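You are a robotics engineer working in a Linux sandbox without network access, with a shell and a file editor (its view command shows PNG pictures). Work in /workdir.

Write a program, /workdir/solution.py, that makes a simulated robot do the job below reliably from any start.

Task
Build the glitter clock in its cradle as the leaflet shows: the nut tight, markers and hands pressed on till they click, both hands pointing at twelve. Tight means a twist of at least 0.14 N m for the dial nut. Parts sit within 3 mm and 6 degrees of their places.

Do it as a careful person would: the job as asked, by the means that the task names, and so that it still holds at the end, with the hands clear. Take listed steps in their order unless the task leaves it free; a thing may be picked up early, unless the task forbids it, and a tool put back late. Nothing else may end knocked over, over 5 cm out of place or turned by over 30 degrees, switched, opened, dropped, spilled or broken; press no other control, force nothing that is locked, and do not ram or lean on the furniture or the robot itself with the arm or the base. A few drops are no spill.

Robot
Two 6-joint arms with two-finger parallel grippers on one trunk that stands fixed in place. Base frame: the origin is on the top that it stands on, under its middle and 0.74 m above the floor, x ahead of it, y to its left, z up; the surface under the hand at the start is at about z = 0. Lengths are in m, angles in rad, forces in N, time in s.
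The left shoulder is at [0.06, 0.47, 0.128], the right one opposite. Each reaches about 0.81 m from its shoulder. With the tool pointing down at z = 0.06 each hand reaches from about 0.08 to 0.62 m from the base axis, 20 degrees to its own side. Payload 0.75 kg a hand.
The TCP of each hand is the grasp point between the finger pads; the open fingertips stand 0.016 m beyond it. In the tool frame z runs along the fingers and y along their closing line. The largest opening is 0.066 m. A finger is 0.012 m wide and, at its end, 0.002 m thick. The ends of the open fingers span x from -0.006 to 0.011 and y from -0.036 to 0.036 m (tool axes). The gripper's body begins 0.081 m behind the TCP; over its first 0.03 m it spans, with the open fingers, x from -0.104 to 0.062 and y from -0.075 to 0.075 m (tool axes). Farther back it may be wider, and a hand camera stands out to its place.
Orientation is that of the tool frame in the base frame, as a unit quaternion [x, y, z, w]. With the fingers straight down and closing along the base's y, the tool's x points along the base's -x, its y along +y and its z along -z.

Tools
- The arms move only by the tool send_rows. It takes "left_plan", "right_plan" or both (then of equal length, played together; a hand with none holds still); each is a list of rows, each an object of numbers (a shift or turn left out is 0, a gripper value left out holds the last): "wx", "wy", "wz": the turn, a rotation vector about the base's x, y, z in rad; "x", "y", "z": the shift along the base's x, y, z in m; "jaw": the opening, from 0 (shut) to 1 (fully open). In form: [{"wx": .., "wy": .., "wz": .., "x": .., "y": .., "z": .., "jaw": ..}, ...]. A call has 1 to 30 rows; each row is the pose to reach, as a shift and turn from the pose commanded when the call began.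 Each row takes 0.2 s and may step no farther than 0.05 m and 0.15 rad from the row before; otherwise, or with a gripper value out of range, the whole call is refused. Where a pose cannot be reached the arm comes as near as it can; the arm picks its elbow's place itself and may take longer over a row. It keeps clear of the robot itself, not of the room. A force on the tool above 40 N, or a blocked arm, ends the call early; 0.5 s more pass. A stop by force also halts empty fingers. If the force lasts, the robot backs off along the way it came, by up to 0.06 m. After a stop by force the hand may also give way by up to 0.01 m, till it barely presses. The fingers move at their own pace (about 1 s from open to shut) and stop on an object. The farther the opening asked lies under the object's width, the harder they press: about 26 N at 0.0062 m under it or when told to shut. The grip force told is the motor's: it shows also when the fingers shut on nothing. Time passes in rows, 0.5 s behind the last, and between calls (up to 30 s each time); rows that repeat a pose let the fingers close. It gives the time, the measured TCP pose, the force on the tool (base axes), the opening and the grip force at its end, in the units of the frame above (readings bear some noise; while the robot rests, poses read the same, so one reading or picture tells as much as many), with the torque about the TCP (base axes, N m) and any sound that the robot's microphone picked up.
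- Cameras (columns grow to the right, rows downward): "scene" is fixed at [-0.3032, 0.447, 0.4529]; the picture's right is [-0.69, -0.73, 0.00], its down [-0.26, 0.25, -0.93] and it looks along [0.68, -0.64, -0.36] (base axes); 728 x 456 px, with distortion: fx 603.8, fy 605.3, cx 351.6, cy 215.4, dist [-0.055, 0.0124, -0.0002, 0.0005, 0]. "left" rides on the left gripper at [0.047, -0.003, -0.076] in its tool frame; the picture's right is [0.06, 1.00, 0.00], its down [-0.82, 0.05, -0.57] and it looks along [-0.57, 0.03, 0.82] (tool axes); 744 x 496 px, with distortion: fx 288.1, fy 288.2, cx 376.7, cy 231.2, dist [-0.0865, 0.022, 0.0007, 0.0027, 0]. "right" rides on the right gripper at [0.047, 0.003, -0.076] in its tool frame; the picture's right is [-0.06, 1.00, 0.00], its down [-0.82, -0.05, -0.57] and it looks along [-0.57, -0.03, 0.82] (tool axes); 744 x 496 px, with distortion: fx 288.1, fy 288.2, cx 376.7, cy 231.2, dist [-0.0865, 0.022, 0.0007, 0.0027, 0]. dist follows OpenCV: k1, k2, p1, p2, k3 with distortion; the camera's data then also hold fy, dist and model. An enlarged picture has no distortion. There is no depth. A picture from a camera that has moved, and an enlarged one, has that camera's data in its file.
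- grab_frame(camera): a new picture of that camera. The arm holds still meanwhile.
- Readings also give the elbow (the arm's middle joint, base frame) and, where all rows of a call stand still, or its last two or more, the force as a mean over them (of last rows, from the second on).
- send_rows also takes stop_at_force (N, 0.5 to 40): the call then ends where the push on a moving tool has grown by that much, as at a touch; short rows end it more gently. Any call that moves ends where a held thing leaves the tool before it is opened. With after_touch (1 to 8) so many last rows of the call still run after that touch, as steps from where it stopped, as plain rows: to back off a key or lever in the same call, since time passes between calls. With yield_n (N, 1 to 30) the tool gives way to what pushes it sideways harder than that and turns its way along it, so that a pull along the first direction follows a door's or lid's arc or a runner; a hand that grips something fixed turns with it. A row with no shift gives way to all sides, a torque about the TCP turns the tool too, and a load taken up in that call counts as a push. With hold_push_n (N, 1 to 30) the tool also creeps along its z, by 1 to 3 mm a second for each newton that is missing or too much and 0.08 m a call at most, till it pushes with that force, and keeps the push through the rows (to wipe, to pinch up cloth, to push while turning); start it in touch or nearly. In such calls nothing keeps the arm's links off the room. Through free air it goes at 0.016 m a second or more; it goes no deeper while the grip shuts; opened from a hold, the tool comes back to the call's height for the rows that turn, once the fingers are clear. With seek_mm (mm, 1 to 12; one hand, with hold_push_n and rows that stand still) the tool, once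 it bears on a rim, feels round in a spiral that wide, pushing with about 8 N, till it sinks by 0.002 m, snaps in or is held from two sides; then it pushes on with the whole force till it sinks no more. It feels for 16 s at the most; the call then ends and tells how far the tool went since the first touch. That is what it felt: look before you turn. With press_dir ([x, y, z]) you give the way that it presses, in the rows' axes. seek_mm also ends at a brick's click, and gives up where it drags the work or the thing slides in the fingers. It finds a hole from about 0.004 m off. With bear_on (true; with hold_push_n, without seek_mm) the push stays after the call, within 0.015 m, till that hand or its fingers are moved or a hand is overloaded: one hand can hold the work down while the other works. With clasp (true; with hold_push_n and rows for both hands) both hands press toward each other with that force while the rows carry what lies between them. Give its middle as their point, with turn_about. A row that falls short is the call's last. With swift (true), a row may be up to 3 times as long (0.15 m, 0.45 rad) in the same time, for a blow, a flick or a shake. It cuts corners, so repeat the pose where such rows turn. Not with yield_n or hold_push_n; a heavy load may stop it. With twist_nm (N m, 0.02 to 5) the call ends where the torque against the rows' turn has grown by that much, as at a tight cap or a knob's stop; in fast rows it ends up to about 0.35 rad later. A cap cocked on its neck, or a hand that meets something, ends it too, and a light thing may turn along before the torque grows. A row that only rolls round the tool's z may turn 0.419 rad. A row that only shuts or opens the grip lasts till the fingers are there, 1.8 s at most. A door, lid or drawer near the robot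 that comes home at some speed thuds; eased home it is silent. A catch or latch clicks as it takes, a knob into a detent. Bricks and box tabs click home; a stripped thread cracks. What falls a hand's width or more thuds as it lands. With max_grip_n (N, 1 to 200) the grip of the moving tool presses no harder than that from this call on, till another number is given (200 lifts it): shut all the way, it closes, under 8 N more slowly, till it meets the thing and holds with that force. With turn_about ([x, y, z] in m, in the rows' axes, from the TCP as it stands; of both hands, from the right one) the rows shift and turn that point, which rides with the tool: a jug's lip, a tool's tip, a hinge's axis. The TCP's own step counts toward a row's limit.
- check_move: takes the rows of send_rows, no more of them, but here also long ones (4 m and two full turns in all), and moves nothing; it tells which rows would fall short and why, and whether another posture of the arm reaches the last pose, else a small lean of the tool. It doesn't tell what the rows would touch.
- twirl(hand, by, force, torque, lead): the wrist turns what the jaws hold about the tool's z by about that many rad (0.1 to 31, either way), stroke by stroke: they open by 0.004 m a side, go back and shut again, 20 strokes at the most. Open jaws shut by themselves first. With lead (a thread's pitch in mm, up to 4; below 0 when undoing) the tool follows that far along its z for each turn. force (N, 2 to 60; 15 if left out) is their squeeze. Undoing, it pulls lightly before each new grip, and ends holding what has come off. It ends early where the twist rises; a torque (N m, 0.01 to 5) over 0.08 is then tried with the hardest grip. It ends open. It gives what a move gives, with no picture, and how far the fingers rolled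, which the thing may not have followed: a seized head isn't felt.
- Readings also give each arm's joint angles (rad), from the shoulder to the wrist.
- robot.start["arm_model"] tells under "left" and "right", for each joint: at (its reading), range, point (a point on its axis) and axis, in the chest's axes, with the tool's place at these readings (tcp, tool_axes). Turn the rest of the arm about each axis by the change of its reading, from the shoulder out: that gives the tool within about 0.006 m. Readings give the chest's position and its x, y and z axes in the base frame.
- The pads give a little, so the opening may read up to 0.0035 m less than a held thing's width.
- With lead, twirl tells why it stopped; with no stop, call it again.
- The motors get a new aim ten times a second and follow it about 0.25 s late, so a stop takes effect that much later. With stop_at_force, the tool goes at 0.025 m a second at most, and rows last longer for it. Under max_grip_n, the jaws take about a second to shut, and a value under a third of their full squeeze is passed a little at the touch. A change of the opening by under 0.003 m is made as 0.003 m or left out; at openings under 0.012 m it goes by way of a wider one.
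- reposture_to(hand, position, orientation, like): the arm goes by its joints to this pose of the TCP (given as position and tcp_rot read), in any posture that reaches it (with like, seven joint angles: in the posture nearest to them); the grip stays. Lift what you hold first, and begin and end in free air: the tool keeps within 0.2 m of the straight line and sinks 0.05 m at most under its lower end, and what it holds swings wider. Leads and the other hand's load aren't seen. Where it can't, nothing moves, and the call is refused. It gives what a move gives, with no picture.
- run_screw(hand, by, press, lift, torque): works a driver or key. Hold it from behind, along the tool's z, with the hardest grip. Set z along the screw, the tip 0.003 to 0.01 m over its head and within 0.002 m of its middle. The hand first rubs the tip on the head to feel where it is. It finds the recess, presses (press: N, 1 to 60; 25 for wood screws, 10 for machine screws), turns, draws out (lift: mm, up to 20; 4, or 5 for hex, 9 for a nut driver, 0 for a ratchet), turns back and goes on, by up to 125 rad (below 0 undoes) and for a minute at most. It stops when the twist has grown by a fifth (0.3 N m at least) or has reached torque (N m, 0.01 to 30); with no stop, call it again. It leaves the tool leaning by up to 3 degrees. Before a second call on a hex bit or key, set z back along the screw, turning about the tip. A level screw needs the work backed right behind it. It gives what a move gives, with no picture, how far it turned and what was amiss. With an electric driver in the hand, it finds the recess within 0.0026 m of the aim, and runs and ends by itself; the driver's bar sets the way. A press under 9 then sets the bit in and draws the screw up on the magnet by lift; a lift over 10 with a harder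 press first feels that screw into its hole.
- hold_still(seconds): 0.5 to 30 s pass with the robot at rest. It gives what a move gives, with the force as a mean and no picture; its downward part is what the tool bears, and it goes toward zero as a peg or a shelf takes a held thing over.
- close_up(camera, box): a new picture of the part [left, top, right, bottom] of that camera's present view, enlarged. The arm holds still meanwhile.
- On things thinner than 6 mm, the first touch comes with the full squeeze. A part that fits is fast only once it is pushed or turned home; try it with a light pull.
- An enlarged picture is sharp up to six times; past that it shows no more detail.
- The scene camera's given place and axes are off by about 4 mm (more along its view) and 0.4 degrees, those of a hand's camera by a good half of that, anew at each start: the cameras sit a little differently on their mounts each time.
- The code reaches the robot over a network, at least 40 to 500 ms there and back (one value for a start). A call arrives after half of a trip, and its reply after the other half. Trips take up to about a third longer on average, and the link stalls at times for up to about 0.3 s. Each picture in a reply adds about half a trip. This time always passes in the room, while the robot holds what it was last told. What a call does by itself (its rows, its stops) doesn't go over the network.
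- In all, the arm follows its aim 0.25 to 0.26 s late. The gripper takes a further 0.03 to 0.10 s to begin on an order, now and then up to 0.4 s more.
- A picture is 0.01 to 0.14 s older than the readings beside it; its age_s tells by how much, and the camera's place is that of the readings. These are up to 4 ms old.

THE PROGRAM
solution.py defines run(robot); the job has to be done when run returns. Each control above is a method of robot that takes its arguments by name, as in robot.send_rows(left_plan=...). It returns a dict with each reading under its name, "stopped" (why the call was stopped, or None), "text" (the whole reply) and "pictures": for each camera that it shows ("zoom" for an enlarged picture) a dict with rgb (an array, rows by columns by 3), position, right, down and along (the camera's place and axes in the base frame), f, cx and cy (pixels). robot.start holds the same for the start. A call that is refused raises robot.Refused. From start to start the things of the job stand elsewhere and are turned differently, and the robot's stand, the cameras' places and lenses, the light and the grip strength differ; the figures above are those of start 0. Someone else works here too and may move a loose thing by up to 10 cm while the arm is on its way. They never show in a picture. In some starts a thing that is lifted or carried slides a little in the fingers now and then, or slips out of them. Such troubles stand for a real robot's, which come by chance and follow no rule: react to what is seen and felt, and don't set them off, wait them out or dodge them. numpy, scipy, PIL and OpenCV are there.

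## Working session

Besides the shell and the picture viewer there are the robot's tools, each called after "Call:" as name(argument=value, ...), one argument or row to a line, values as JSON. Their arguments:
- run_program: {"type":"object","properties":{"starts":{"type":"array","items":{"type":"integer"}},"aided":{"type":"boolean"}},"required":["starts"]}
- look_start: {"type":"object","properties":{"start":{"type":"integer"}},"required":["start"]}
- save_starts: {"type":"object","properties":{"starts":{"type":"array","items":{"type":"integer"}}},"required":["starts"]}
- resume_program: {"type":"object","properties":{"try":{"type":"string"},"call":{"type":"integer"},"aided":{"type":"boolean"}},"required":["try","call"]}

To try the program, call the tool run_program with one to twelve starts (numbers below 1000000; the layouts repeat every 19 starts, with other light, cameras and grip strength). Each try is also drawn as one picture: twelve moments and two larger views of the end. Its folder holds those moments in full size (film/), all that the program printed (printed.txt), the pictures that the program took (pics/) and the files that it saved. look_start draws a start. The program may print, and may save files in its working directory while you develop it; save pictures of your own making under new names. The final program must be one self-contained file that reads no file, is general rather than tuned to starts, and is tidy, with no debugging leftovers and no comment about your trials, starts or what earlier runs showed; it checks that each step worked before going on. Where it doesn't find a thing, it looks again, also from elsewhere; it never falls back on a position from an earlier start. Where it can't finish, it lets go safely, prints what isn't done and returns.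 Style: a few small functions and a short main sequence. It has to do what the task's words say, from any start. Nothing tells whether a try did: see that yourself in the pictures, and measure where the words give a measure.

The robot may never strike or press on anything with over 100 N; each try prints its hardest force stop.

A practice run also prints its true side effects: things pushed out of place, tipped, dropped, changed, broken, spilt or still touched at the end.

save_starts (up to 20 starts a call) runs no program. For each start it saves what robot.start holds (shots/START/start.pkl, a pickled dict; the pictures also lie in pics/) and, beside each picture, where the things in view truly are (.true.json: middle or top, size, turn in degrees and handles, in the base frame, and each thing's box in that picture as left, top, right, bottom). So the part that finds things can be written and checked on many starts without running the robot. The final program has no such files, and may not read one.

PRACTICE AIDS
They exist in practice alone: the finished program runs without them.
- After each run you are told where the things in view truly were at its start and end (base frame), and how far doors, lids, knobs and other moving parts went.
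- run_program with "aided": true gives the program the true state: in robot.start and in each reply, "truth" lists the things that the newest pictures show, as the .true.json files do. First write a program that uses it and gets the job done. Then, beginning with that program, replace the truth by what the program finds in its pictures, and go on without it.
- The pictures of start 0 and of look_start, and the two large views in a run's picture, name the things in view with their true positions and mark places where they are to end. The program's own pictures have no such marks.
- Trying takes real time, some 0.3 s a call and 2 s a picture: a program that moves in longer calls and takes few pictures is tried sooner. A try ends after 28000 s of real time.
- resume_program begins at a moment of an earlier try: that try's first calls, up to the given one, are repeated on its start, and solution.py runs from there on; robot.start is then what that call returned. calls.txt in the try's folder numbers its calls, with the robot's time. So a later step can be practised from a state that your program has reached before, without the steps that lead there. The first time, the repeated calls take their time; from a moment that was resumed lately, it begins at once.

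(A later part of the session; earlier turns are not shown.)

```bash
cd /workdir/dev; cat src/e_survey.py src/f_parts.py
```

```text
from d_scene import *  # DEV


# ---------------------------------------------------------------- looking round and calibrating

# Where the hands look round from: bearing (degrees) and distance from the shoulder, height, pitch (degrees).
LOOKOUTS = {"right": [(-10, 0.3, 0.26, 0), (-10, 0.24, 0.2, -15), (40, 0.24, 0.2, -15), (70, 0.24, 0.2, -15),
                      (50, 0.3, 0.26, 0), (50, 0.5, 0.26, 15), (60, 0.45, 0.26, 0), (70, 0.5, 0.26, 15)],
            "left": [(-75, 0.3, 0.25, -10), (-65, 0.36, 0.25, -10), (-45, 0.4, 0.25, 0)]}
PARKING = {"right": (25, 0.27, 0.26, 0), "left": (-5, 0.26, 0.24, 0)}
# Distance, and in degrees the line of sight's yaw, its slant and how far below the picture's middle it lies.
CALIBRATION_VIEWS = [(0.26, 0, 10, 10), (0.36, 0, 30, 0), (0.25, 0, 50, 15), (0.3, -70, 20, 15), (0.2, -140, 30, 5),
                     (0.2, -40, 45, 10), (0.18, 0, 5, 15), (0.2, 40, 45, 10), (0.22, 70, 25, 10), (0.2, 140, 30, 5)]
LOOSELY, ON_TABLE = (15, 15, 10, 4, 4, 10), (10, 10, 0.3, 0.1, 0.1, 10)


def station(arm, bearing, distance, height, pitch):
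    place = arm.shoulder * (1, 1, 0) + (distance * np.cos(bearing * DEG), distance * np.sin(bearing * DEG), height)
    return pose(place) @ downward(bearing * DEG, pitch * DEG)


def park(arm):
    parking = station(arm, *PARKING[arm.side])
    if norm(arm.tool[:3, 3] - parking[:3, 3]) > 0.04:
        arm.travel(parking)


def look_round(arm):
    """Wide pictures of the whole table, each time from slightly different places."""
    pictures, shift = [], np.array([(0, 0, 0, 0), (7, 0.01, 0.01, 2), (3, -0.02, 0.03, -4)])[arm.rounds % 3]
    arm.rounds += 1
    for lookout in LOOKOUTS[arm.side]:
        arm.travel(station(arm, *lookout + shift))
        pictures.append(arm.picture())
    if arm.calibrated:
        return pictures
    arm.tint = table_tint([picture.data for picture in pictures])
    return [arm.develop(picture.data) for picture in pictures]


def adjust(arm, landmark, fits, freedom):
    """Find the arm's errors, and the landmark's place, that explain these fits; tells how far off each stays."""
    joints = np.array([fit.pictures[0].joints for fit in fits])
    seen = np.array([inv(fit.pictures[0].camera) @ fit.pose for fit in fits])
    noise = inv([fit.information + np.eye(6) for fit in fits]) + np.diag(np.repeat([0.2 * MM, 0.0007], 3) ** 2)
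    weights, start = inv(np.linalg.cholesky(noise)), landmark.pose
    spread = np.r_[ERROR_SPREAD, freedom, freedom, 10 * freedom]

    def placed(values):
        return start @ pose((*values[21:23], 0)) @ spin(2, values[23])

    def misfit(values):
        gaps = to_vector(inv(arm.true_camera(joints, values[:21]) @ seen) @ placed(values))
        return np.r_[(weights @ gaps[..., None]).ravel(), values / spread]

    result = least_squares(misfit, np.r_[arm.errors, 0, 0, 0], x_scale=spread, loss="soft_l1", f_scale=3, ftol=1e-4)
    arm.errors, landmark.pose = result.x[:21], placed(result.x)
    return np.sqrt(np.mean(result.fun[:-24].reshape(-1, 6) ** 2, 1))


def calibrate(arm, landmark):
    """Learn what the arm's readings miss by looking at one thing from many sides."""
    shape, fits = landmark.shape, []
    asides, shares = np.meshgrid(np.arange(-45, 46, 15), (1, 0.75, 0.5))
    for distance, yaw, slant, drop in CALIBRATION_VIEWS:
        top = landmark.place + (0, 0, shape.height)
        tool = arm.view(top, distance, (yaw + asides) * DEG, slant * shares * DEG, drop * DEG,
                        (asides / 30) ** 2 + 3 * (1 - shares), least=0.03)
        if tool is None:
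            continue
        arm.travel(tool, margin=0.03)
        picture = arm.picture(top, shape.radius + 0.025)
        guesses = [guess for fit in spot(picture, shape, landmark.place[2]) for guess in fit.pose @ turns(2)
                   if abs(heading(inv(landmark.pose) @ guess)) < 0.25]
        fit = best_fit([picture], shape, [landmark.pose] + guesses, LOOSELY, (12, 6, 3, 1.5, 1), 320)
        log("  view", np.round(to_vector(inv(landmark.pose) @ fit.pose) * 1e3, 1), round(fit.match, 2))  # DEV
        if fit.match > 0.3:
            fits.append(fit)
            misfits = adjust(arm, landmark, fits, 0.02)
            log("   adjust", np.round(misfits, 1))  # DEV
            if misfits.max() > 2.5:
                del fits[misfits.argmax()]
                adjust(arm, landmark, fits, 0.02)
    if len(fits) < 6:
        raise Trouble(f"the {arm.side} arm's views of the {shape.name} do not agree")
    arm.calibrated = True
    return [fit.pictures[0] for fit in fits]


def learn_dial(arm, dial, pictures):
    """Learn the dial's glitter pattern, and with it refine the arm's errors."""
    for count in (1, len(pictures)):
        pictures, DIAL.pattern = [arm.develop(picture.data) for picture in pictures], None
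        dial.pose = Fit(pictures, DIAL, dial.pose, (2, 2, 0.01, 0.01, 0.01, 2), (2, 1, 0.7), 320).pose
        DIAL.pattern = learn_pattern(pictures[:count], dial.pose)
        adjust(arm, dial, [Fit([picture], DIAL, dial.pose, LOOSELY, (3, 1)) for picture in pictures], 0.01)
from e_survey import *  # DEV


# ---------------------------------------------------------------- finding the parts

CHANCE = np.random.default_rng(1)


def look_at(arm, target, distance, yaw, slant):
    """Bring the hand's camera as near to this view of the target as the arm allows."""
    asides, slants = np.arange(-90, 91, 15)[:, None, None], np.array([0, -12, 12, 24])[:, None]
    for factor in (1, 1.3, 1.8):
        tool = arm.view(target, distance * factor, yaw + asides * DEG, (slant + slants) * DEG,
                        np.array([8, 20]) * DEG, (asides / 30) ** 2 + (slants / 12) ** 2 + np.array([0, 0.7]), 0.025)
        if tool is not None:
            return arm.travel(tool, FULL_OPENING)
    raise Trouble(f"the {arm.side} hand cannot get a view")


def in_plain_view(picture, thing):
    sight = thing.middle - picture.camera[:3, 3]
    pixels = picture.project(np.vstack(thing.solids(4 * MM)))
    return norm(sight[:2]) < -1.15 * sight[2] and norm(sight) < 0.5 and picture.shows(pixels).all()


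def still_there(picture, thing):
    points = moved(thing.pose, thing.shape.solids[0] * 0.6 + thing.shape.solids[0].mean(0) * 0.4)
    return picture.likeness(thing.shape.material, picture.sample(picture.project(points)[None])).mean() > 0.15


def unknown(material, length, width):
    return Shape("unknown", material, [slab(length / MM, width / MM, 0.45 * width / MM, (0, 16))])


def sightings(scene, picture):
    """A box round each gold or black patch that is of the size of a small part."""
    dial = scene.the(DIAL)
    face = dial.place + (0, 0, FACE)
    for material, level in itertools.product((gold, black), [0] + [face[2]] * dial.fitted):
        for blob in blobs(picture, material, level + 8 * MM, 7 * MM):
            place = np.array([*blob.middle, level])
            on_dial = norm(picture.on_level(picture.project(place + (0, 0, 8 * MM)), face[2]) - face) < DIAL.radius
            if (blob.whole and 9 * MM < blob.width < 0.032 and blob.length < 0.075 and -0.03 < place[0] < 0.62
                    and min(look_up(scene.room, place), look_up(scene.cloth, place)) > 0.004 and on_dial == (level > 0)):
                yield Thing(unknown(material, blob.length, blob.width), pose(place) @ spin(2, blob.direction), picture.camera[:3, 3])


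def overlap(thing, other):
    return (thing.shape.material is other.shape.material
            and thing.shape.distance(moved(inv(thing.pose), other.middle[None]))[0] < 5 * MM)


def spot_best(scene, pictures, shape, level):
    if shape is MOVEMENT:
        pictures = [copy.copy(picture) for picture in pictures]
        for picture in pictures:
            picture.hide([solid for thing in (*scene.fixed, scene.the(DIAL)) for solid in thing.solids()])
    fits = [fit for picture in pictures for fit in spot(picture, shape, level)
            if fit.match > 0.45 and look_up(scene.room, fit.pose[:3, 3]) > 0.02]
    return max(fits, key=lambda fit: fit.support * fit.match, default=None)


def notice(scene, picture):
    """Bring the scene up to date with a wide picture; tells which small things in it are not settled yet."""
    for thing in [scene.the(shape) for shape in BIG]:
        fit = spot_best(scene, [picture], thing.shape, thing.place[2])
        if fit and norm(fit.pose[:2, 3] - thing.place[:2]) > 0.015 + 0.3 * max(0.7 - fit.match, 0):
            log("  MOVED", thing.shape.name, thing.place * 1e3, fit.pose[:3, 3] * 1e3, fit.match)  # DEV
            scene.move(thing, levelled(fit.pose, thing.place[2]))
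            thing.sure = False
    picture, dial, movement = copy.copy(picture), scene.the(DIAL), scene.the(MOVEMENT)
    picture.hide([solid for thing in (*scene.fixed, scene.the(CRADLE), movement) for solid in thing.solids(3 * MM)], dial.solids())
    picture.hide([moved(dial.pose, NUMERAL), *movement.solids(3 * MM)[-2:]]
                 + [solid for thing in scene.things if thing.fitted and thing.shape not in BIG for solid in thing.solids(3 * MM)])
    for thing in scene.loose():
        if in_plain_view(picture, thing) and not (thing.sure and still_there(picture, thing)):
            scene.things.remove(thing)
    fresh = [new for new in sightings(scene, picture) if not any(old.sure and overlap(old, new) for old in scene.loose())]
    scene.things += [new for new in fresh if not any(overlap(old, new) for old in scene.loose())]
    return fresh


def likelihood(pictures, shape, frame):
    """How well each picture on its own shows this shape at about this pose, roughly and in detail."""
    rough = [Fit([picture], shape, frame, (1.5, 1.5, 1.5, 3, 3, 3), (2.5, 1.5, 1.5), 80) for picture in pictures]
    fine = [Fit(fit.pictures, shape, fit.pose, (1, 1, 1, 3, 3, 3), (1, 0.5, 0.4)) for fit in rough]
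    return np.mean([fit.match for fit in rough + fine])


def guesses_for(shape, seen, level):
    """Poses in which a part would cover the patch that was seen; glare may have hidden either end of a hand."""
    count = 8 if shape in LYING else 2 if shape in HANDS else 1
    spare = (shape.size[1] - seen.shape.size[0]) / 2
    for turn in turns(count):
        frame = pose((*seen.middle[:2], level)) @ spin(2, heading(seen.pose) + np.pi / 2) @ turn
        rays = moved(frame, np.vstack(shape.solids)) - seen.seen_from
        patch = moved(inv(seen.pose), seen.seen_from + rays * (seen.middle - seen.seen_from)[2] / rays[:, 2:])
        frame = pose(-seen.pose[:3, :2] @ (patch.max(0) + patch.min(0))[:2] / 2) @ frame
        yield from frame @ pose([(0, spare, 0), (0, -spare, 0)] if shape in HANDS and spare > 3 * MM else [(0, 0, 0)])


def recognise(pictures, seen, level):
    """The part and pose that explain best what these close pictures show of a thing, and how well."""
    slack, found = (5, 5, 1.5, 10 if level else 1, 1, 25), []
    for shape in ROUND + HANDS + LYING + [POCKETED] * int(0 < level < 0.01):
        if shape.material is seen[0].shape.material:
            guesses = [guess for each in seen[-1 if shape in LYING else -2:] for guess in guesses_for(shape, each, level)]
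            best = best_fit(pictures, shape, guesses, slack, (6, 4, 2.5, 1.5, 1), 80).pose
            found += [(likelihood(pictures, shape, frame), shape, frame)
                      for frame in [best] + [best @ spin(2, np.pi)] * (shape in LYING)]
    log("   recognise", [(entry[1].name, float(round(entry[0], 2))) for entry in found])  # DEV
    return max(found, key=lambda entry: entry[0])


def examine(arm, thing):
    """Look at a small thing from close by and from several sides, to settle what it is and how it lies."""
    def look(yaw):
        look_at(arm, target, 0.2, yaw, 30)
        near = [other for other in notice(scene, arm.picture())
                if other.shape.material is material and norm(other.middle - target) < 0.03]
        seen.extend(sorted(near, key=lambda other: norm(other.middle - target))[:1])
        latest = (seen or [thing])[-1]
        pictures.append(arm.picture(latest.middle, latest.shape.size.max() / 2 + 0.014))
        return latest.middle

    scene, pictures, seen, material, aside = arm.scene, [], [], thing.shape.material, CHANCE.uniform(-10, 10)
    target, thing.sure = thing.middle, False
    thing.setbacks += 0.1
    for yaw in (aside - 55, aside + 55):
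        target = look(yaw * DEG)
    if seen:
        match, shape, frame = recognise(pictures, seen, scene.level(target))
        if shape in LYING:
            look(wrapped(2 * (heading(frame) - arm.bearing(target))) / 2)
            match, shape, frame = recognise(pictures, seen, scene.level(target))
        if match < 0.35:
            shape, frame = unknown(material, 0.02, 0.02), levelled(pose(target), frame[2, 3])
        thing.shape, thing.pose, thing.sure = shape, frame, True
        log("  examined", thing.shape.name, np.round(thing.middle * 1e3, 1), round(heading(thing.pose) / DEG), round(match, 2))  # DEV
    stale = [other for other in scene.loose() if not other.sure and any(overlap(other, each) for each in (thing, *seen))]
    scene.things = [other for other in scene.things if other not in (thing, *stale)] + [thing] * thing.sure


def measure(arm, thing):
    """Look at the cradle, the movement or the dial from two sides, and settle its pose; tells if it is there."""
    shape, pictures = thing.shape, []
    for yaw in (-55 * DEG, 55 * DEG):
        look_at(arm, thing.middle, shape.radius + 0.14, yaw, 15)
        wide = arm.picture()
        fit = spot_best(arm.scene, [wide], shape, thing.place[2]) or Fit([wide], shape, thing.pose, LOOSELY, (8, 5, 3))
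        if fit.match < 0.45:
            return False
        if norm(fit.pose[:2, 3] - thing.place[:2]) > 0.006:
            pictures = []
        thing.pose = levelled(fit.pose, thing.place[2])
        notice(arm.scene, wide)
        pictures.append(arm.picture(thing.middle, shape.radius + 0.02))
    guesses = [thing.pose @ spin(2, turn * np.pi / 2) for turn in range(1 if shape is DIAL else 4)]
    fit = best_fit(pictures, shape, guesses, (10, 10, 1, 0.5, 0.5, 10), (8, 4, 2, 1), 300)
    thing.pose, thing.sure = fit.pose, fit.match > 0.4
    if shape is CRADLE:
        thing.pose = max((fit.pose @ spin(2, turn * np.pi / 2) for turn in range(4)),
                         key=lambda frame: sum(wall_contrast(picture, frame) for picture in pictures))
    log("  measured", shape.name, np.round(thing.place * 1e3, 1), round(heading(thing.pose) / DEG, 1), round(fit.match, 2))  # DEV
    return thing.sure


def search(arm):
    """Look round once more, and give what could not be made out before another chance."""
    for thing in arm.scene.loose():
        thing.sure &= thing.shape.name != "unknown"
    for picture in look_round(arm):
        notice(arm.scene, picture)


def locate(arm, shape):
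    """The cradle, the movement or the dial, with its pose settled."""
    thing = arm.scene.the(shape)
    if not thing.sure and not measure(arm, thing):
        raise Trouble(f"the {shape.name} cannot be made out")
    return thing


def find(arm, kind):
    """The handiest loose part of this kind, seen from close by; None if there is none to be seen."""
    def unlikeliness(thing):
        sides = np.sort(thing.shape.size[:2]) - np.sort(kind.size[:2])
        size = 0 if thing.shape.kind is kind else norm(np.maximum(np.abs(sides - (0, 4 * MM)) - (2 * MM, 6 * MM), 0))
        return norm(thing.place - arm.shoulder) + 30 * size + thing.setbacks - 0.5 * (thing.shape.kind is kind)

    for _ in range(20):
        thing = min((thing for thing in arm.scene.loose() if thing.shape.material is kind.material
                     and (thing.shape.kind is kind or not thing.sure)), key=unlikeliness, default=None)
        if thing is None or thing.sure:
            return thing
        examine(arm, thing)
```

```bash
cd /workdir/dev; cat src/g_skills.py
```

```text
from f_parts import *  # DEV


# ---------------------------------------------------------------- taking and putting down

# How each part is held, in mm: where the fingertips go, its width there, and the opening to come with.
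GRIPS = {MOVEMENT: ((0, 0, 10), 56, 66), DIAL: ((76.15, 0, 5), 8.5, 17.5), NUT: ((0, 2.8, 2), 21.8, 33),
         LARGE: ((0, 0, 7.5), 15.8, 27), SMALL: ((0, 0, 7.5), 12.6, 24),
         HOUR_HAND: ((0, 0, 2), 15.8, 27), MINUTE_HAND: ((0, 0, 2), 15.8, 27)}


def hover(shape):
    """How far over its grip the fingers are well clear of a part."""
    return max(np.vstack(shape.bulk)[:, 2].max() - GRIPS[shape.kind][0][2] * MM, 0.008) + 0.02


def grasps(shape, pitches):
    """Tool poses for gripping a part, in the frame of its kind, and what each one costs."""
    point, pitches = np.array(GRIPS[shape.kind][0]) * MM, np.array(pitches) * DEG
    if shape in LYING:
        leans = np.array([0, 10, 20, 27, 34, 40, 46]) * DEG
        tools = pose((0, 0, shape.radius)) @ spin(0, -leans)[:, None] @ turns(2) @ pose((0, 0, -2 * MM)) @ downward(np.pi / 2)
        return (inv(shape.laying) @ tools).reshape(-1, 4, 4), np.repeat(((leans - 35 * DEG) / (20 * DEG)) ** 2, 2)
    yaws = np.arange(0, 360, 90 if shape is DIAL else 180 if shape is MOVEMENT else 15) * DEG
    yaws = yaws[np.abs(np.sin(yaws)) < 0.6] if shape in HANDS else yaws
    tools = spin(2, yaws)[:, None, None] @ pose(point) @ turns(1 + (shape is DIAL))[:, None] @ downward(-np.pi / 2, pitches)
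    costs = (pitches / (15 * DEG)) ** 2 + (shape in HANDS) * 4 * np.sin(yaws)[:, None, None] ** 2
    return tools.reshape(-1, 4, 4), np.broadcast_to(costs, tools.shape[:3]).ravel()


def plan(arm, thing, goals, goal_costs=0.0, pitches=(0,)):
    """The best grasp of a thing together with the best of its goal poses for that grasp, or None."""
    def awkwardness(tools):
        return sum(arm.awkwardness(raised(tools, height), GRIPS[thing.shape.kind][2] * MM, [thing])
                   for height in (0, 6 * MM, hover(thing.shape)))

    tools, costs = grasps(thing.shape, pitches)
    costs, best = costs + awkwardness(thing.pose @ thing.shape.laying @ tools), (np.inf, None)
    for index in costs.argsort()[:14]:
        if costs[index] < best[0] and len(goals):
            totals = costs[index] + goal_costs + awkwardness(goals @ tools[index])
            if totals.min() < best[0]:
                best = totals.min(), (tools[index], goals[totals.argmin()])
    log("  plan", thing.shape.name, arm.side, np.round(best[0], 1), np.round(costs.min(), 1))  # DEV
    return best[1]


def check_grip(arm):
    load = arm.load
    if arm.width < GRIPS[load.shape][1] * MM / 2:
        arm.load, load.pose = None, levelled(load.pose, 0)
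        raise Trouble(f"the {load.shape.name} has slipped out of the fingers")


def look_at_load(arm):
    """Measure how the load sits in the fingers."""
    check_grip(arm)
    load = arm.load
    picture = arm.picture(load.middle, load.shape.size.max() / 2 + 0.008, of_load=True)
    slack = (3, 1, 3, 6, 6, 6) if load.shape is DIAL else (2, 0.4, 1.2, 1.5, 4, 3)
    fit = Fit([picture], load.shape, load.pose, slack, (4, 2.5, 1.5, 1, 0.7), pivot=inv(arm.hold))
    log("   hold", np.round(to_vector(inv(arm.tool) @ fit.pose @ inv(arm.hold)) * 1e3, 1), round(fit.match, 2), arm.width)  # DEV
    load.pose, arm.hold = fit.pose, inv(arm.tool) @ fit.pose


def grab(arm, thing, grasp):
    """Go over a thing, look once more where it is, and grip it."""
    shape, (_, width, opening) = thing.shape, GRIPS[thing.shape.kind]
    grasp, thing.sure = shape.laying @ grasp, False
    arm.travel(raised(thing.pose @ grasp, hover(shape)), opening * MM)
    picture = arm.picture(thing.middle, shape.size.max() / 2 + 0.012)
    fit = Fit([picture], shape, thing.pose, (3, 3, 0.7, 1, 1, 5), (4, 2.5, 1.5, 1))
    log("   hover", np.round(difference(fit.pose, thing.pose) * 1e3, 1), round(fit.match, 2))  # DEV
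    if fit.match < 0.3:
        raise Trouble(f"the {shape.name} is no longer where it was")
    thing.pose = fit.pose
    tool = thing.pose @ grasp
    arm.glide(raised(tool, 0.013))
    arm.settle(raised(tool, 0.013), MM)
    arm.glide(tool, step=0.005)
    arm.settle(tool, MM, 2)
    arm.grip(0)
    log("   gripped", arm.width, np.round(difference(arm.tool, tool) * 1e3, 1))  # DEV
    if abs(arm.width / MM - width + 1) > 3:
        arm.grip(opening * MM)
        raise Trouble(f"the fingers did not get hold of the {shape.name}")
    centring = pose((0, (inv(grasp) - inv(arm.tool) @ thing.pose)[1, 3], 0))
    arm.load, arm.hold, thing.shape = thing, centring @ inv(arm.tool) @ thing.pose @ shape.laying, shape.kind


def take(arm, thing, grasp):
    grab(arm, thing, grasp)
    arm.glide(raised(arm.tool, 0.03), step=0.006)
    look_at_load(arm)


def let_go(arm):
    thing, arm.load = arm.load, None
    arm.grip(GRIPS[thing.shape][2] * MM)
    arm.glide(raised(arm.tool, hover(thing.shape)), step=0.006)


def carry(arm, goal, height):
    arm.travel(raised(goal, height) @ inv(arm.hold), step=0.025)
    check_grip(arm)


def set_down(arm, grasp, goal):
    """Put the load down, with the hand turned as planned even if the load has shifted in it."""
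    thing, tool = arm.load, goal @ grasp
    arm.travel(raised(tool, 0.025), step=0.025)
    look_at_load(arm)
    tool[:3, 3] += (goal - tool @ arm.hold)[:3, 3]
    arm.settle(raised(tool, 0.006), 2 * MM, 3)
    if arm.lower(tool) > 7 * MM:
        raise Trouble(f"something is in the way of the {thing.shape.name}")
    let_go(arm)
    middle = thing.middle * (1, 1, 0)
    thing.pose = goal if thing.shape is DIAL else pose(middle) @ spin(2, heading(goal)) @ pose(-thing.shape.middle * (1, 1, 0))


def free_places(arm, builder, thing, shape):
    """Poses on the bare table, handy for the builder, in which the arm might put a thing down, and their costs."""
    clearance = 0.035 + max(shape.size[:2]) / 2
    spots = GROUND[::4, ::4].reshape(-1, 3)
    spots = spots[(spots[:, 0] > 0.07) & (norm(spots - builder.shoulder, axis=1) < 0.58)]
    spots = spots[arm.scene.gap(spots[:, None] + (0, 0, clearance), [thing]) > clearance - MM / 10]
    reach, own_reach = (norm((spots - each.shoulder)[:, :2], axis=1) for each in (builder, arm))
    upright = pose(spots + (0, 0, 0.01)) @ downward(builder.bearing(spots.T))
    costs = (np.min([builder.awkwardness(upright @ turn, 0.035, [thing]) for turn in turns(4)], 0, initial=np.inf)
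             + ((reach - 0.42) / 0.12) ** 2 + 30 * np.maximum(own_reach - 0.55, 0) + 4 * norm(spots - thing.place, axis=1)
             + CHANCE.random(len(spots)))
    best = [index for index in costs.argsort()[:24:2] if np.isfinite(costs[index])]
    tilts = np.array([0, 8, 15] if thing.shape in LYING and shape not in LYING else [0]) * DEG
    attitudes = (turns(18)[:, None] @ spin(0, -tilts) @ shape.laying).reshape(-1, 4, 4)
    points = moved(attitudes, np.vstack(shape.kind.solids))
    attitudes[:, :3, 3] -= np.c_[(points.max(1) + points.min(1))[:, :2] / 2, points[..., 2].min(1)]
    lengthwise = (spots[best] - builder.shoulder)[:, :2] / reach[best, None] @ attitudes[:, :2, 2].T
    costs = costs[best, None] + np.resize((tilts / (10 * DEG)) ** 2, len(attitudes)) + 3 * lengthwise ** 2
    return (pose(spots[best])[:, None] @ attitudes).reshape(-1, 4, 4), costs.ravel()


# ---------------------------------------------------------------- joining parts

def sight(arm, base, point, radius):
    """Settle from one picture, past the load, just where a part of the clock is."""
    fit = Fit([arm.picture(point, radius)], base.shape, base.pose, (4, 4, 1, 0.3, 0.3, 3), (6, 2.5, 1), 300)
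    log("   sight", np.round(difference(fit.pose, base.pose) * 1e3, 1), round(fit.match, 2), round(fit.support))  # DEV
    if fit.match < 0.25:
        base.sure = False
        raise Trouble(f"the {base.shape.name} is no longer where it was")
    arm.scene.move(base, fit.pose)


def aim(arm, base, seat, heights):
    """Hold the load right over its seat on the base, by looking at both from ever lower heights."""
    for height in heights:
        arm.settle(raised(base.pose @ seat, height) @ inv(arm.hold), MM, 3)
        look_at_load(arm)
        sight(arm, base, (base.pose @ seat)[:3, 3], 0.1 if base.shape is CRADLE else 0.05)


def tip_in(arm, goal):
    """Put the movement into its pocket corner first, and slide it against the walls there as it comes level."""
    aside, heights, tilts = np.array([(2, 14, 5), (2, 11, 5), (2, 8.5, 5), (2, 6.2, 5), (2, 6.2, 5), (0, 6.2, 5), (-1.5, 6.2, 5),
                                      (-1.5, 5, 4), (-1.7, 3.5, 2.7), (-2, 2, 1.3), (-2, 0.5, 0), (-2, -1, 0)]).T
    tools = goal @ from_vector(np.c_[aside * MM, aside * MM, heights * MM, tilts * DEG, -tilts * DEG, 0 * tilts]) @ inv(arm.hold)
    arm.settle(tools[0])
    arm.feel(tools[1:])
    log("   tipped", np.round(difference(arm.tool @ arm.hold, goal) * 1e3, 1), arm.force)  # DEV


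def twist(arm):
    """The torque with which the wrist turns clockwise, from its reading and from how far it trails its aim."""
    return (arm.reply[arm.side + "_torque"][2] + 11.5 * (arm.aimed - arm.joints)[5] - 0.02) / 2


def tighten(arm, dial):
    """Run the nut down its thread in long strokes of the wrist, and finish with short ones till the fingers slip."""
    opening, turned, snug, peaks = GRIPS[NUT][2] * MM, 0, False, []
    tools = turns(72) @ pose((0, TIP[0], FACE + 6 * MM)) @ downward(-np.pi / 2)
    angles = arm.joints_for(dial.pose @ tools)[:, 5]
    clock = [thing for thing in arm.scene.things if thing.fitted]
    free = np.isfinite(arm.awkwardness(dial.pose @ tools, opening, clock, least=0.01)) & (abs(angles) < 2.3)
    spans = [np.min(angles[~free & (angles > angle)], initial=2.3) - angle - 0.1 for angle in angles] * free
    tool, span = tools[spans.argmax()], spans.max()
    if span < 0.8:
        raise Trouble("there is no room to turn the nut")
    arm.anchor()
    arm.travel(raised(dial.pose @ tool, 0.03), opening)
    for _ in range(int(60 / span) + 10):
        sight(arm, dial, dial.middle, 0.05)
        arm.settle(raised(dial.pose @ tool, -min(turned / 12, 2.5) * MM), 0.6 * MM if snug else MM)
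        start, peak = arm.joints[5], 0
        arm.grip(0)
        if abs(arm.width / MM - GRIPS[NUT][1] + 1) > 2.5:
            arm.grip(opening)
            raise Trouble("the nut is not on its thread")
        if snug:
            arm.push(3, 6)
            for _ in range(7):
                arm.roll(0.15, 0.1)
                peak = max(peak, twist(arm))
                log("    twist", round(twist(arm), 2), arm.width)  # DEV
                if peak > 0.27 or peak > 0.17 and twist(arm) < peak - 0.06:
                    break
            arm.push(-6)
            snug = peak > 0.14
            peaks += [peak] * int(snug)
        else:
            snug = arm.roll(span, 0.38 if turned < 28 else 0.15, twist_nm=0.12)
        turned += arm.joints[5] - start
        log("   stroke", round(turned, 1), round(peak, 2), np.round((inv(dial.pose) @ arm.tool @ pose(-TIP * (1, 0, 0)))[:3, 3] * 1e3, 1))  # DEV
        arm.grip(opening)
        if snug and not peak:
            arm.anchor()
        arm.roll(start - arm.joints[5])
        if sum(peak > 0.22 for peak in peaks) >= 2 or len(peaks) >= 4:
            break
    arm.glide(raised(arm.tool, 0.03))
    if max(peaks, default=0) < 0.19:
        raise Trouble("the nut does not get tight")


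# Heights over the dial's underside, in mm: of the rim that a part has to get past, and of where it comes to rest.
SEATS = {NUT: (29.8, 14.5), LARGE: (10, 5), SMALL: (10, 5), HOUR_HAND: (29.8, 21), MINUTE_HAND: (35.8, 30)}


def insert(arm, dial, seat):
    """Line the load up with its seat on the dial and lower it; tells how far past the rim it has got."""
    depth = np.subtract(*SEATS[arm.load.shape]) * MM
    arm.glide(raised(dial.pose @ seat, depth + 8 * MM) @ inv(arm.hold), step=0.005)
    aim(arm, dial, seat, [depth + 8 * MM])
    tool = dial.pose @ seat @ inv(arm.hold)
    arm.settle(raised(tool, depth + 2 * MM), 0.45 * MM, 8)
    return depth - arm.lower(raised(tool, max(depth - 8 * MM, 0) if arm.load.shape in HANDS else 0))


def press_from_above(arm, dial, part, force):
    """Press on a part that stands loose in its seat, with the fingertips together or, for a hand, astride the pin."""
    sight(arm, dial, part.middle, 0.05)
    tool = pose(part.place + (0, 0, part.shape.height), arm.tool[:3, :3])
    arm.glide(raised(tool, 0.012), opening=7 * MM if part.shape in HANDS else 0, rest=8)
    arm.settle(raised(tool, 4 * MM), 0.6 * MM, 6)
    arm.lower(tool)
    arm.press(force)
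    arm.glide(raised(tool, 0.02), step=0.005)


def click_in(arm, dial, seat):
    """Press the load into its seat on the dial till it clicks, and let it go."""
    part, (rim, rest), arm.snapped = arm.load, SEATS[arm.load.shape], False
    carry(arm, dial.pose @ seat, (rim - rest + 25) * MM)
    aim(arm, dial, seat, [(rim - rest + 20) * MM])
    for force in (27, 29, 31, 33, 33):
        depth = insert(arm, dial, seat)
        if depth > 0.7 * MM or force > 27:
            arm.press(force)
            look_at_load(arm)
            depth = rim * MM - (part.place - dial.place)[2]
        log("   pressed", force, round(depth * 1e3, 1), arm.snapped)  # DEV
        if arm.snapped or depth > np.clip(arm.hold[2, 3] - 2.5 * MM, MM, 2 * MM):
            break
    else:
        raise Trouble(f"the {part.shape.name} does not go in")
    let_go(arm)
    part.pose, part.fitted = dial.pose @ seat, True
    for force in (29, 34, 38):
        if not arm.snapped:
            press_from_above(arm, dial, part, force)
    if not arm.snapped:
        part.fitted = False
        raise Trouble(f"the {part.shape.name} has not clicked")
```

```bash
cd /workdir/dev; cat src/h_job.py
```

```text
from g_skills import *  # DEV


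# ---------------------------------------------------------------- fetching parts with both arms

PITCHES = (-30, -20, -10, 0, 10, 20, 30)


def work_with(arm):
    """Get the other arm out of the way; the helping arm is calibrated on the tray when it is first needed."""
    park(arm.partner)
    if not arm.calibrated:
        arm.errors, tray = 0 * arm.errors, copy.copy(arm.scene.the(TRAY))
        look_round(arm)
        calibrate(arm, tray)
        offset = (arm.scene.the(TRAY).place - tray.place)[:2]
        log("  offset", offset * 1e3)  # DEV
        arm.errors[:2] += offset * (norm(offset) < 0.035)


def bring_nearer(builder, thing):
    """Move a part to where the builder can take it well, standing it up on the way if it lies on its side."""
    for arm, shape in itertools.product((builder, builder.partner), dict.fromkeys([thing.shape.kind, thing.shape])):
        choice = shape is not POCKETED and plan(arm, thing, *free_places(arm, builder, thing, shape), PITCHES)
        if choice and arm is not builder:
            work_with(arm)
            (measure if thing.shape in BIG else examine)(arm, thing)
            if not thing.sure or thing.shape.kind is not shape.kind:
                return
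            choice, thing.sure = plan(arm, thing, *free_places(arm, builder, thing, shape), PITCHES), False
        if choice:
            take(arm, thing, choice[0])
            return set_down(arm, *choice)
    thing.setbacks += 1
    if thing.setbacks > 2:
        raise Trouble(f"the {thing.shape.name} cannot be gripped")


def fetch(arm, kind, base, seats):
    """Take a part of this kind in a grasp that suits one of its seats on the base; tells which."""
    for _ in range(8):
        work_with(arm)
        thing = locate(arm, kind) if kind in BIG else find(arm, kind)
        if thing is None:
            raise Trouble(f"no {kind.name} is to be seen")
        choice = thing.shape not in LYING and plan(arm, thing, base.pose @ seats, pitches=(-10, 0, 10))
        if choice:
            take(arm, thing, choice[0])
            return inv(base.pose) @ choice[1]
        bring_nearer(arm, thing)
    raise Trouble(f"the {kind.name} cannot be brought within reach")


# ---------------------------------------------------------------- the steps of the leaflet

POCKET_FLOOR, DIAL_SEAT = 29.3 * MM, 12.7 * MM


def survey(arm):
    """Find the things on the table, and calibrate the arm on the dial."""
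    def discover(shape, level):
        fit = spot_best(scene, pictures, shape, level)
        if fit is None:
            raise Trouble(f"the {shape.name} is not to be seen")
        log("  discovered", shape.name, to_vector(fit.pose) * 1e3, round(fit.match, 2))  # DEV
        scene.things.append(Thing(shape, levelled(fit.pose, level)))
        return scene.things[-1]

    scene, arm.errors, arm.calibrated, DIAL.pattern = arm.scene, 0 * arm.errors, False, None
    scene.things.clear()
    park(arm.partner)
    pictures = look_round(arm)
    dial = discover(DIAL, STAND.height)
    scene.chart(pictures, dial)
    learn_dial(arm, dial, calibrate(arm, dial))
    pictures = [arm.develop(picture.data) for picture in pictures]
    scene.chart(pictures, dial)
    for shape in (CRADLE, MOVEMENT, TRAY):
        discover(shape, 0)
    for picture in pictures:
        notice(scene, picture)


def inspect(arm, thing):
    """The pose that a part which was just put down truly has."""
    pictures = []
    for yaw in (-55 * DEG, 55 * DEG):
        look_at(arm, thing.middle, thing.shape.radius + 0.12, yaw, 30)
        pictures.append(arm.picture(thing.middle + (0, 0, thing.shape.height), thing.shape.radius + 0.01))
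    fit = Fit(pictures, thing.shape, thing.pose, (3, 3, 3, 5, 5, 5), (6, 4, 2, 1, 0.5))
    log("  inspected", thing.shape.name, np.round(difference(fit.pose, thing.pose) * 1e3, 1), round(fit.match, 2))  # DEV
    thing.pose, thing.sure = fit.pose, fit.match > 0.25
    return fit.pose


def is_at(thing, frame, shift, turn):
    miss = difference(thing.pose, frame)
    log("  is_at", thing.shape.name, np.round(miss * 1e3, 1))  # DEV
    return thing.sure and norm(miss[:2]) < shift and abs(miss[2]) < 2.5 * MM and norm(miss[3:]) < turn


def fit_movement(arm):
    cradle, movement = locate(arm, CRADLE), arm.scene.the(MOVEMENT)
    seat = fetch(arm, MOVEMENT, cradle, pose([(0, 0, POCKET_FLOOR)]))
    carry(arm, cradle.pose @ seat, 0.04)
    aim(arm, cradle, seat, (0.03, 0.012))
    tip_in(arm, cradle.pose @ seat)
    let_go(arm)
    inspect(arm, movement)
    if not is_at(movement, cradle.pose @ seat, 8 * MM, 4 * DEG):
        raise Trouble("the movement does not lie in its pocket")
    cradle.pose, movement.pose = levelled(movement.pose, 0), levelled(movement.pose, POCKET_FLOOR)
    cradle.fitted = movement.fitted = True


def glimpse(arm, movement):
    """Hold the dial beside the movement, to see past it where that is."""
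    aside = pose(-1.45 * inv(arm.hold)[:3, 3] * (1, 1, 0))
    tools = raised(movement.pose, DIAL_SEAT + 0.05) @ turns(12) @ aside @ inv(arm.hold)
    costs = arm.awkwardness(tools, arm.width) + wrapped(np.arange(12) * np.pi / 6) ** 2
    if np.isfinite(costs.min()):
        arm.travel(tools[costs.argmin()], step=0.025)
        look_at_load(arm)
        sight(arm, movement, movement.middle, 0.05)


def fit_dial(arm):
    scene = arm.scene
    movement, dial = locate(arm, MOVEMENT), locate(arm, DIAL)
    if dial.place[2] > 0.03 and norm(dial.place - movement.place) > 0.1:
        scene.stand.pose = levelled(dial.pose, 0)
    seat = fetch(arm, DIAL, movement, pose([(0, 0, DIAL_SEAT)]))
    glimpse(arm, movement)
    goal = movement.pose @ seat
    carry(arm, goal, 0.05)
    for _ in range(3):
        for height in (0.04, 0.033, 0.025):
            look_at_load(arm)
            arm.settle(raised(goal, height) @ inv(arm.hold), 0.6 * MM, 6)
        if arm.lower(goal @ inv(arm.hold)) < 4 * MM:
            break
    let_go(arm)
    inspect(arm, dial)
    if not is_at(dial, goal, 4 * MM, 4 * DEG):
        raise Trouble("the dial does not lie on the movement")
    dial.pose, dial.fitted = levelled(dial.pose, POCKET_FLOOR + DIAL_SEAT), True
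    for thing in (movement, scene.the(CRADLE)):
        thing.pose[:2, 3] = dial.place[:2]


def start_nut(arm):
    dial, (rim, rest) = locate(arm, DIAL), SEATS[NUT]
    seat = fetch(arm, NUT, dial, pose((0, 0, rest * MM)) @ turns(24))
    nut = arm.load
    carry(arm, dial.pose @ seat, (rim - rest + 25) * MM)
    aim(arm, dial, seat, [(rim - rest + 20) * MM])
    if not any(insert(arm, dial, seat) > (rim - rest - 3) * MM for _ in range(4)):
        raise Trouble("the nut does not go down the shaft")
    let_go(arm)
    nut.pose, nut.fitted = raised(dial.pose, FACE), True


def tighten_nut(arm):
    tighten(arm, locate(arm, DIAL))


def fit_marker(arm, hour):
    dial, kind = locate(arm, DIAL), SMALL if hour % 3 else LARGE
    click_in(arm, dial, fetch(arm, kind, dial, pose(MM * np.r_[socket_place(hour), SEATS[kind][1]]) @ turns(24)))


def fit_hand(arm, kind):
    dial = locate(arm, DIAL)
    click_in(arm, dial, fetch(arm, kind, dial, pose([(0, 0, SEATS[kind][1] * MM)])))


def point_at_twelve(arm, kind):
    """Measure where a hand points, and turn it by its hub if that is not twelve."""
    dial, hand = locate(arm, DIAL), arm.scene.the(kind)
    for _ in range(3):
        goal = raised(dial.pose, SEATS[kind][1] * MM)
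        inspect(arm, hand)
        error = heading(inv(goal) @ hand.pose)
        log("  pointing", round(error / DEG, 1), np.round(difference(hand.pose, goal) * 1e3, 1))  # DEV
        if hand.sure and abs(error) < 3 * DEG:
            return
        hand.pose = goal @ spin(2, error * hand.sure)
        choice = hand.sure and plan(arm, hand, goal[None])
        if choice:
            grab(arm, hand, choice[0])
            arm.roll(error, 0.03)
            let_go(arm)
    raise Trouble(f"the {kind.name} does not point at twelve")


STEPS = [("finding the parts", survey), ("the movement", fit_movement), ("the dial", fit_dial),
         ("putting on the nut", start_nut), ("tightening the nut", tighten_nut),
         *[(f"the marker at {hour}", fit_marker, hour) for hour in (12, 3, 6, 9, 1, 2, 4, 5, 7, 8, 10, 11)],
         ("the hour hand", fit_hand, HOUR_HAND), ("the hour hand's direction", point_at_twelve, HOUR_HAND),
         ("the minute hand", fit_hand, MINUTE_HAND), ("the minute hand's direction", point_at_twelve, MINUTE_HAND)]


# ---------------------------------------------------------------- the main sequence

def recover(builder, thorough):
    """Lift the hands, look at the table afresh, and put down what is held."""
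    for arm in (builder, builder.partner):
        if arm.tool[2, 3] < 0.12:
            lifted = pose(np.outer((0.04, 0.03, 0.02, 0.01, 0), (0, 0, 1))) @ arm.tool
            arm.glide(lifted[arm.gap(arm.joints_for(lifted), arm.width).argmax()], step=0.006)
    if builder.scene.the(TRAY) is None:
        return
    arm = builder.partner if builder.partner.load else builder
    work_with(arm)
    search(arm)
    if arm.load:
        check_grip(arm)
        goals, costs = free_places(arm, builder, arm.load, arm.load.shape)
        if arm.load.shape is DIAL:
            goals, costs = raised(arm.scene.stand.pose, STAND.height)[None], 0
        costs = costs + arm.awkwardness(raised(goals, 8 * MM) @ inv(arm.hold), GRIPS[arm.load.shape][2] * MM)
        set_down(arm, inv(arm.hold), goals[costs.argmin()])
    elif thorough:
        work_with(builder.partner)
        search(builder.partner)
    work_with(builder)


def attempt(builder, name, step, *details):
    """Carry out a step, starting it afresh after trouble; tells whether it is done."""
    for count in range(6):
        try:
            if count:
                recover(builder, count % 3 == 2)
            log("STEP", name, count, "t", builder.robot.t, "call", builder.robot.n)  # DEV
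            step(builder, *details)
            return True
        except (Trouble, ValueError, cv2.error, builder.robot.Refused) as trouble:
            print(f"Trouble with {name}: {trouble}")
            isinstance(trouble, Trouble) or log(__import__("traceback").format_exc())  # DEV
            log("TROUBLE", name, trouble)  # DEV
    return False


def run(robot):
    scene = Scene()
    builder, helper = Arm(robot, "right", scene), Arm(robot, "left", scene)
    builder.partner, helper.partner = helper, builder
    for index, step in enumerate(STEPS):
        if not attempt(builder, *step):
            print("Not done:", ", ".join(name for name, *_ in STEPS[index:]))
            break
    park(builder)
```

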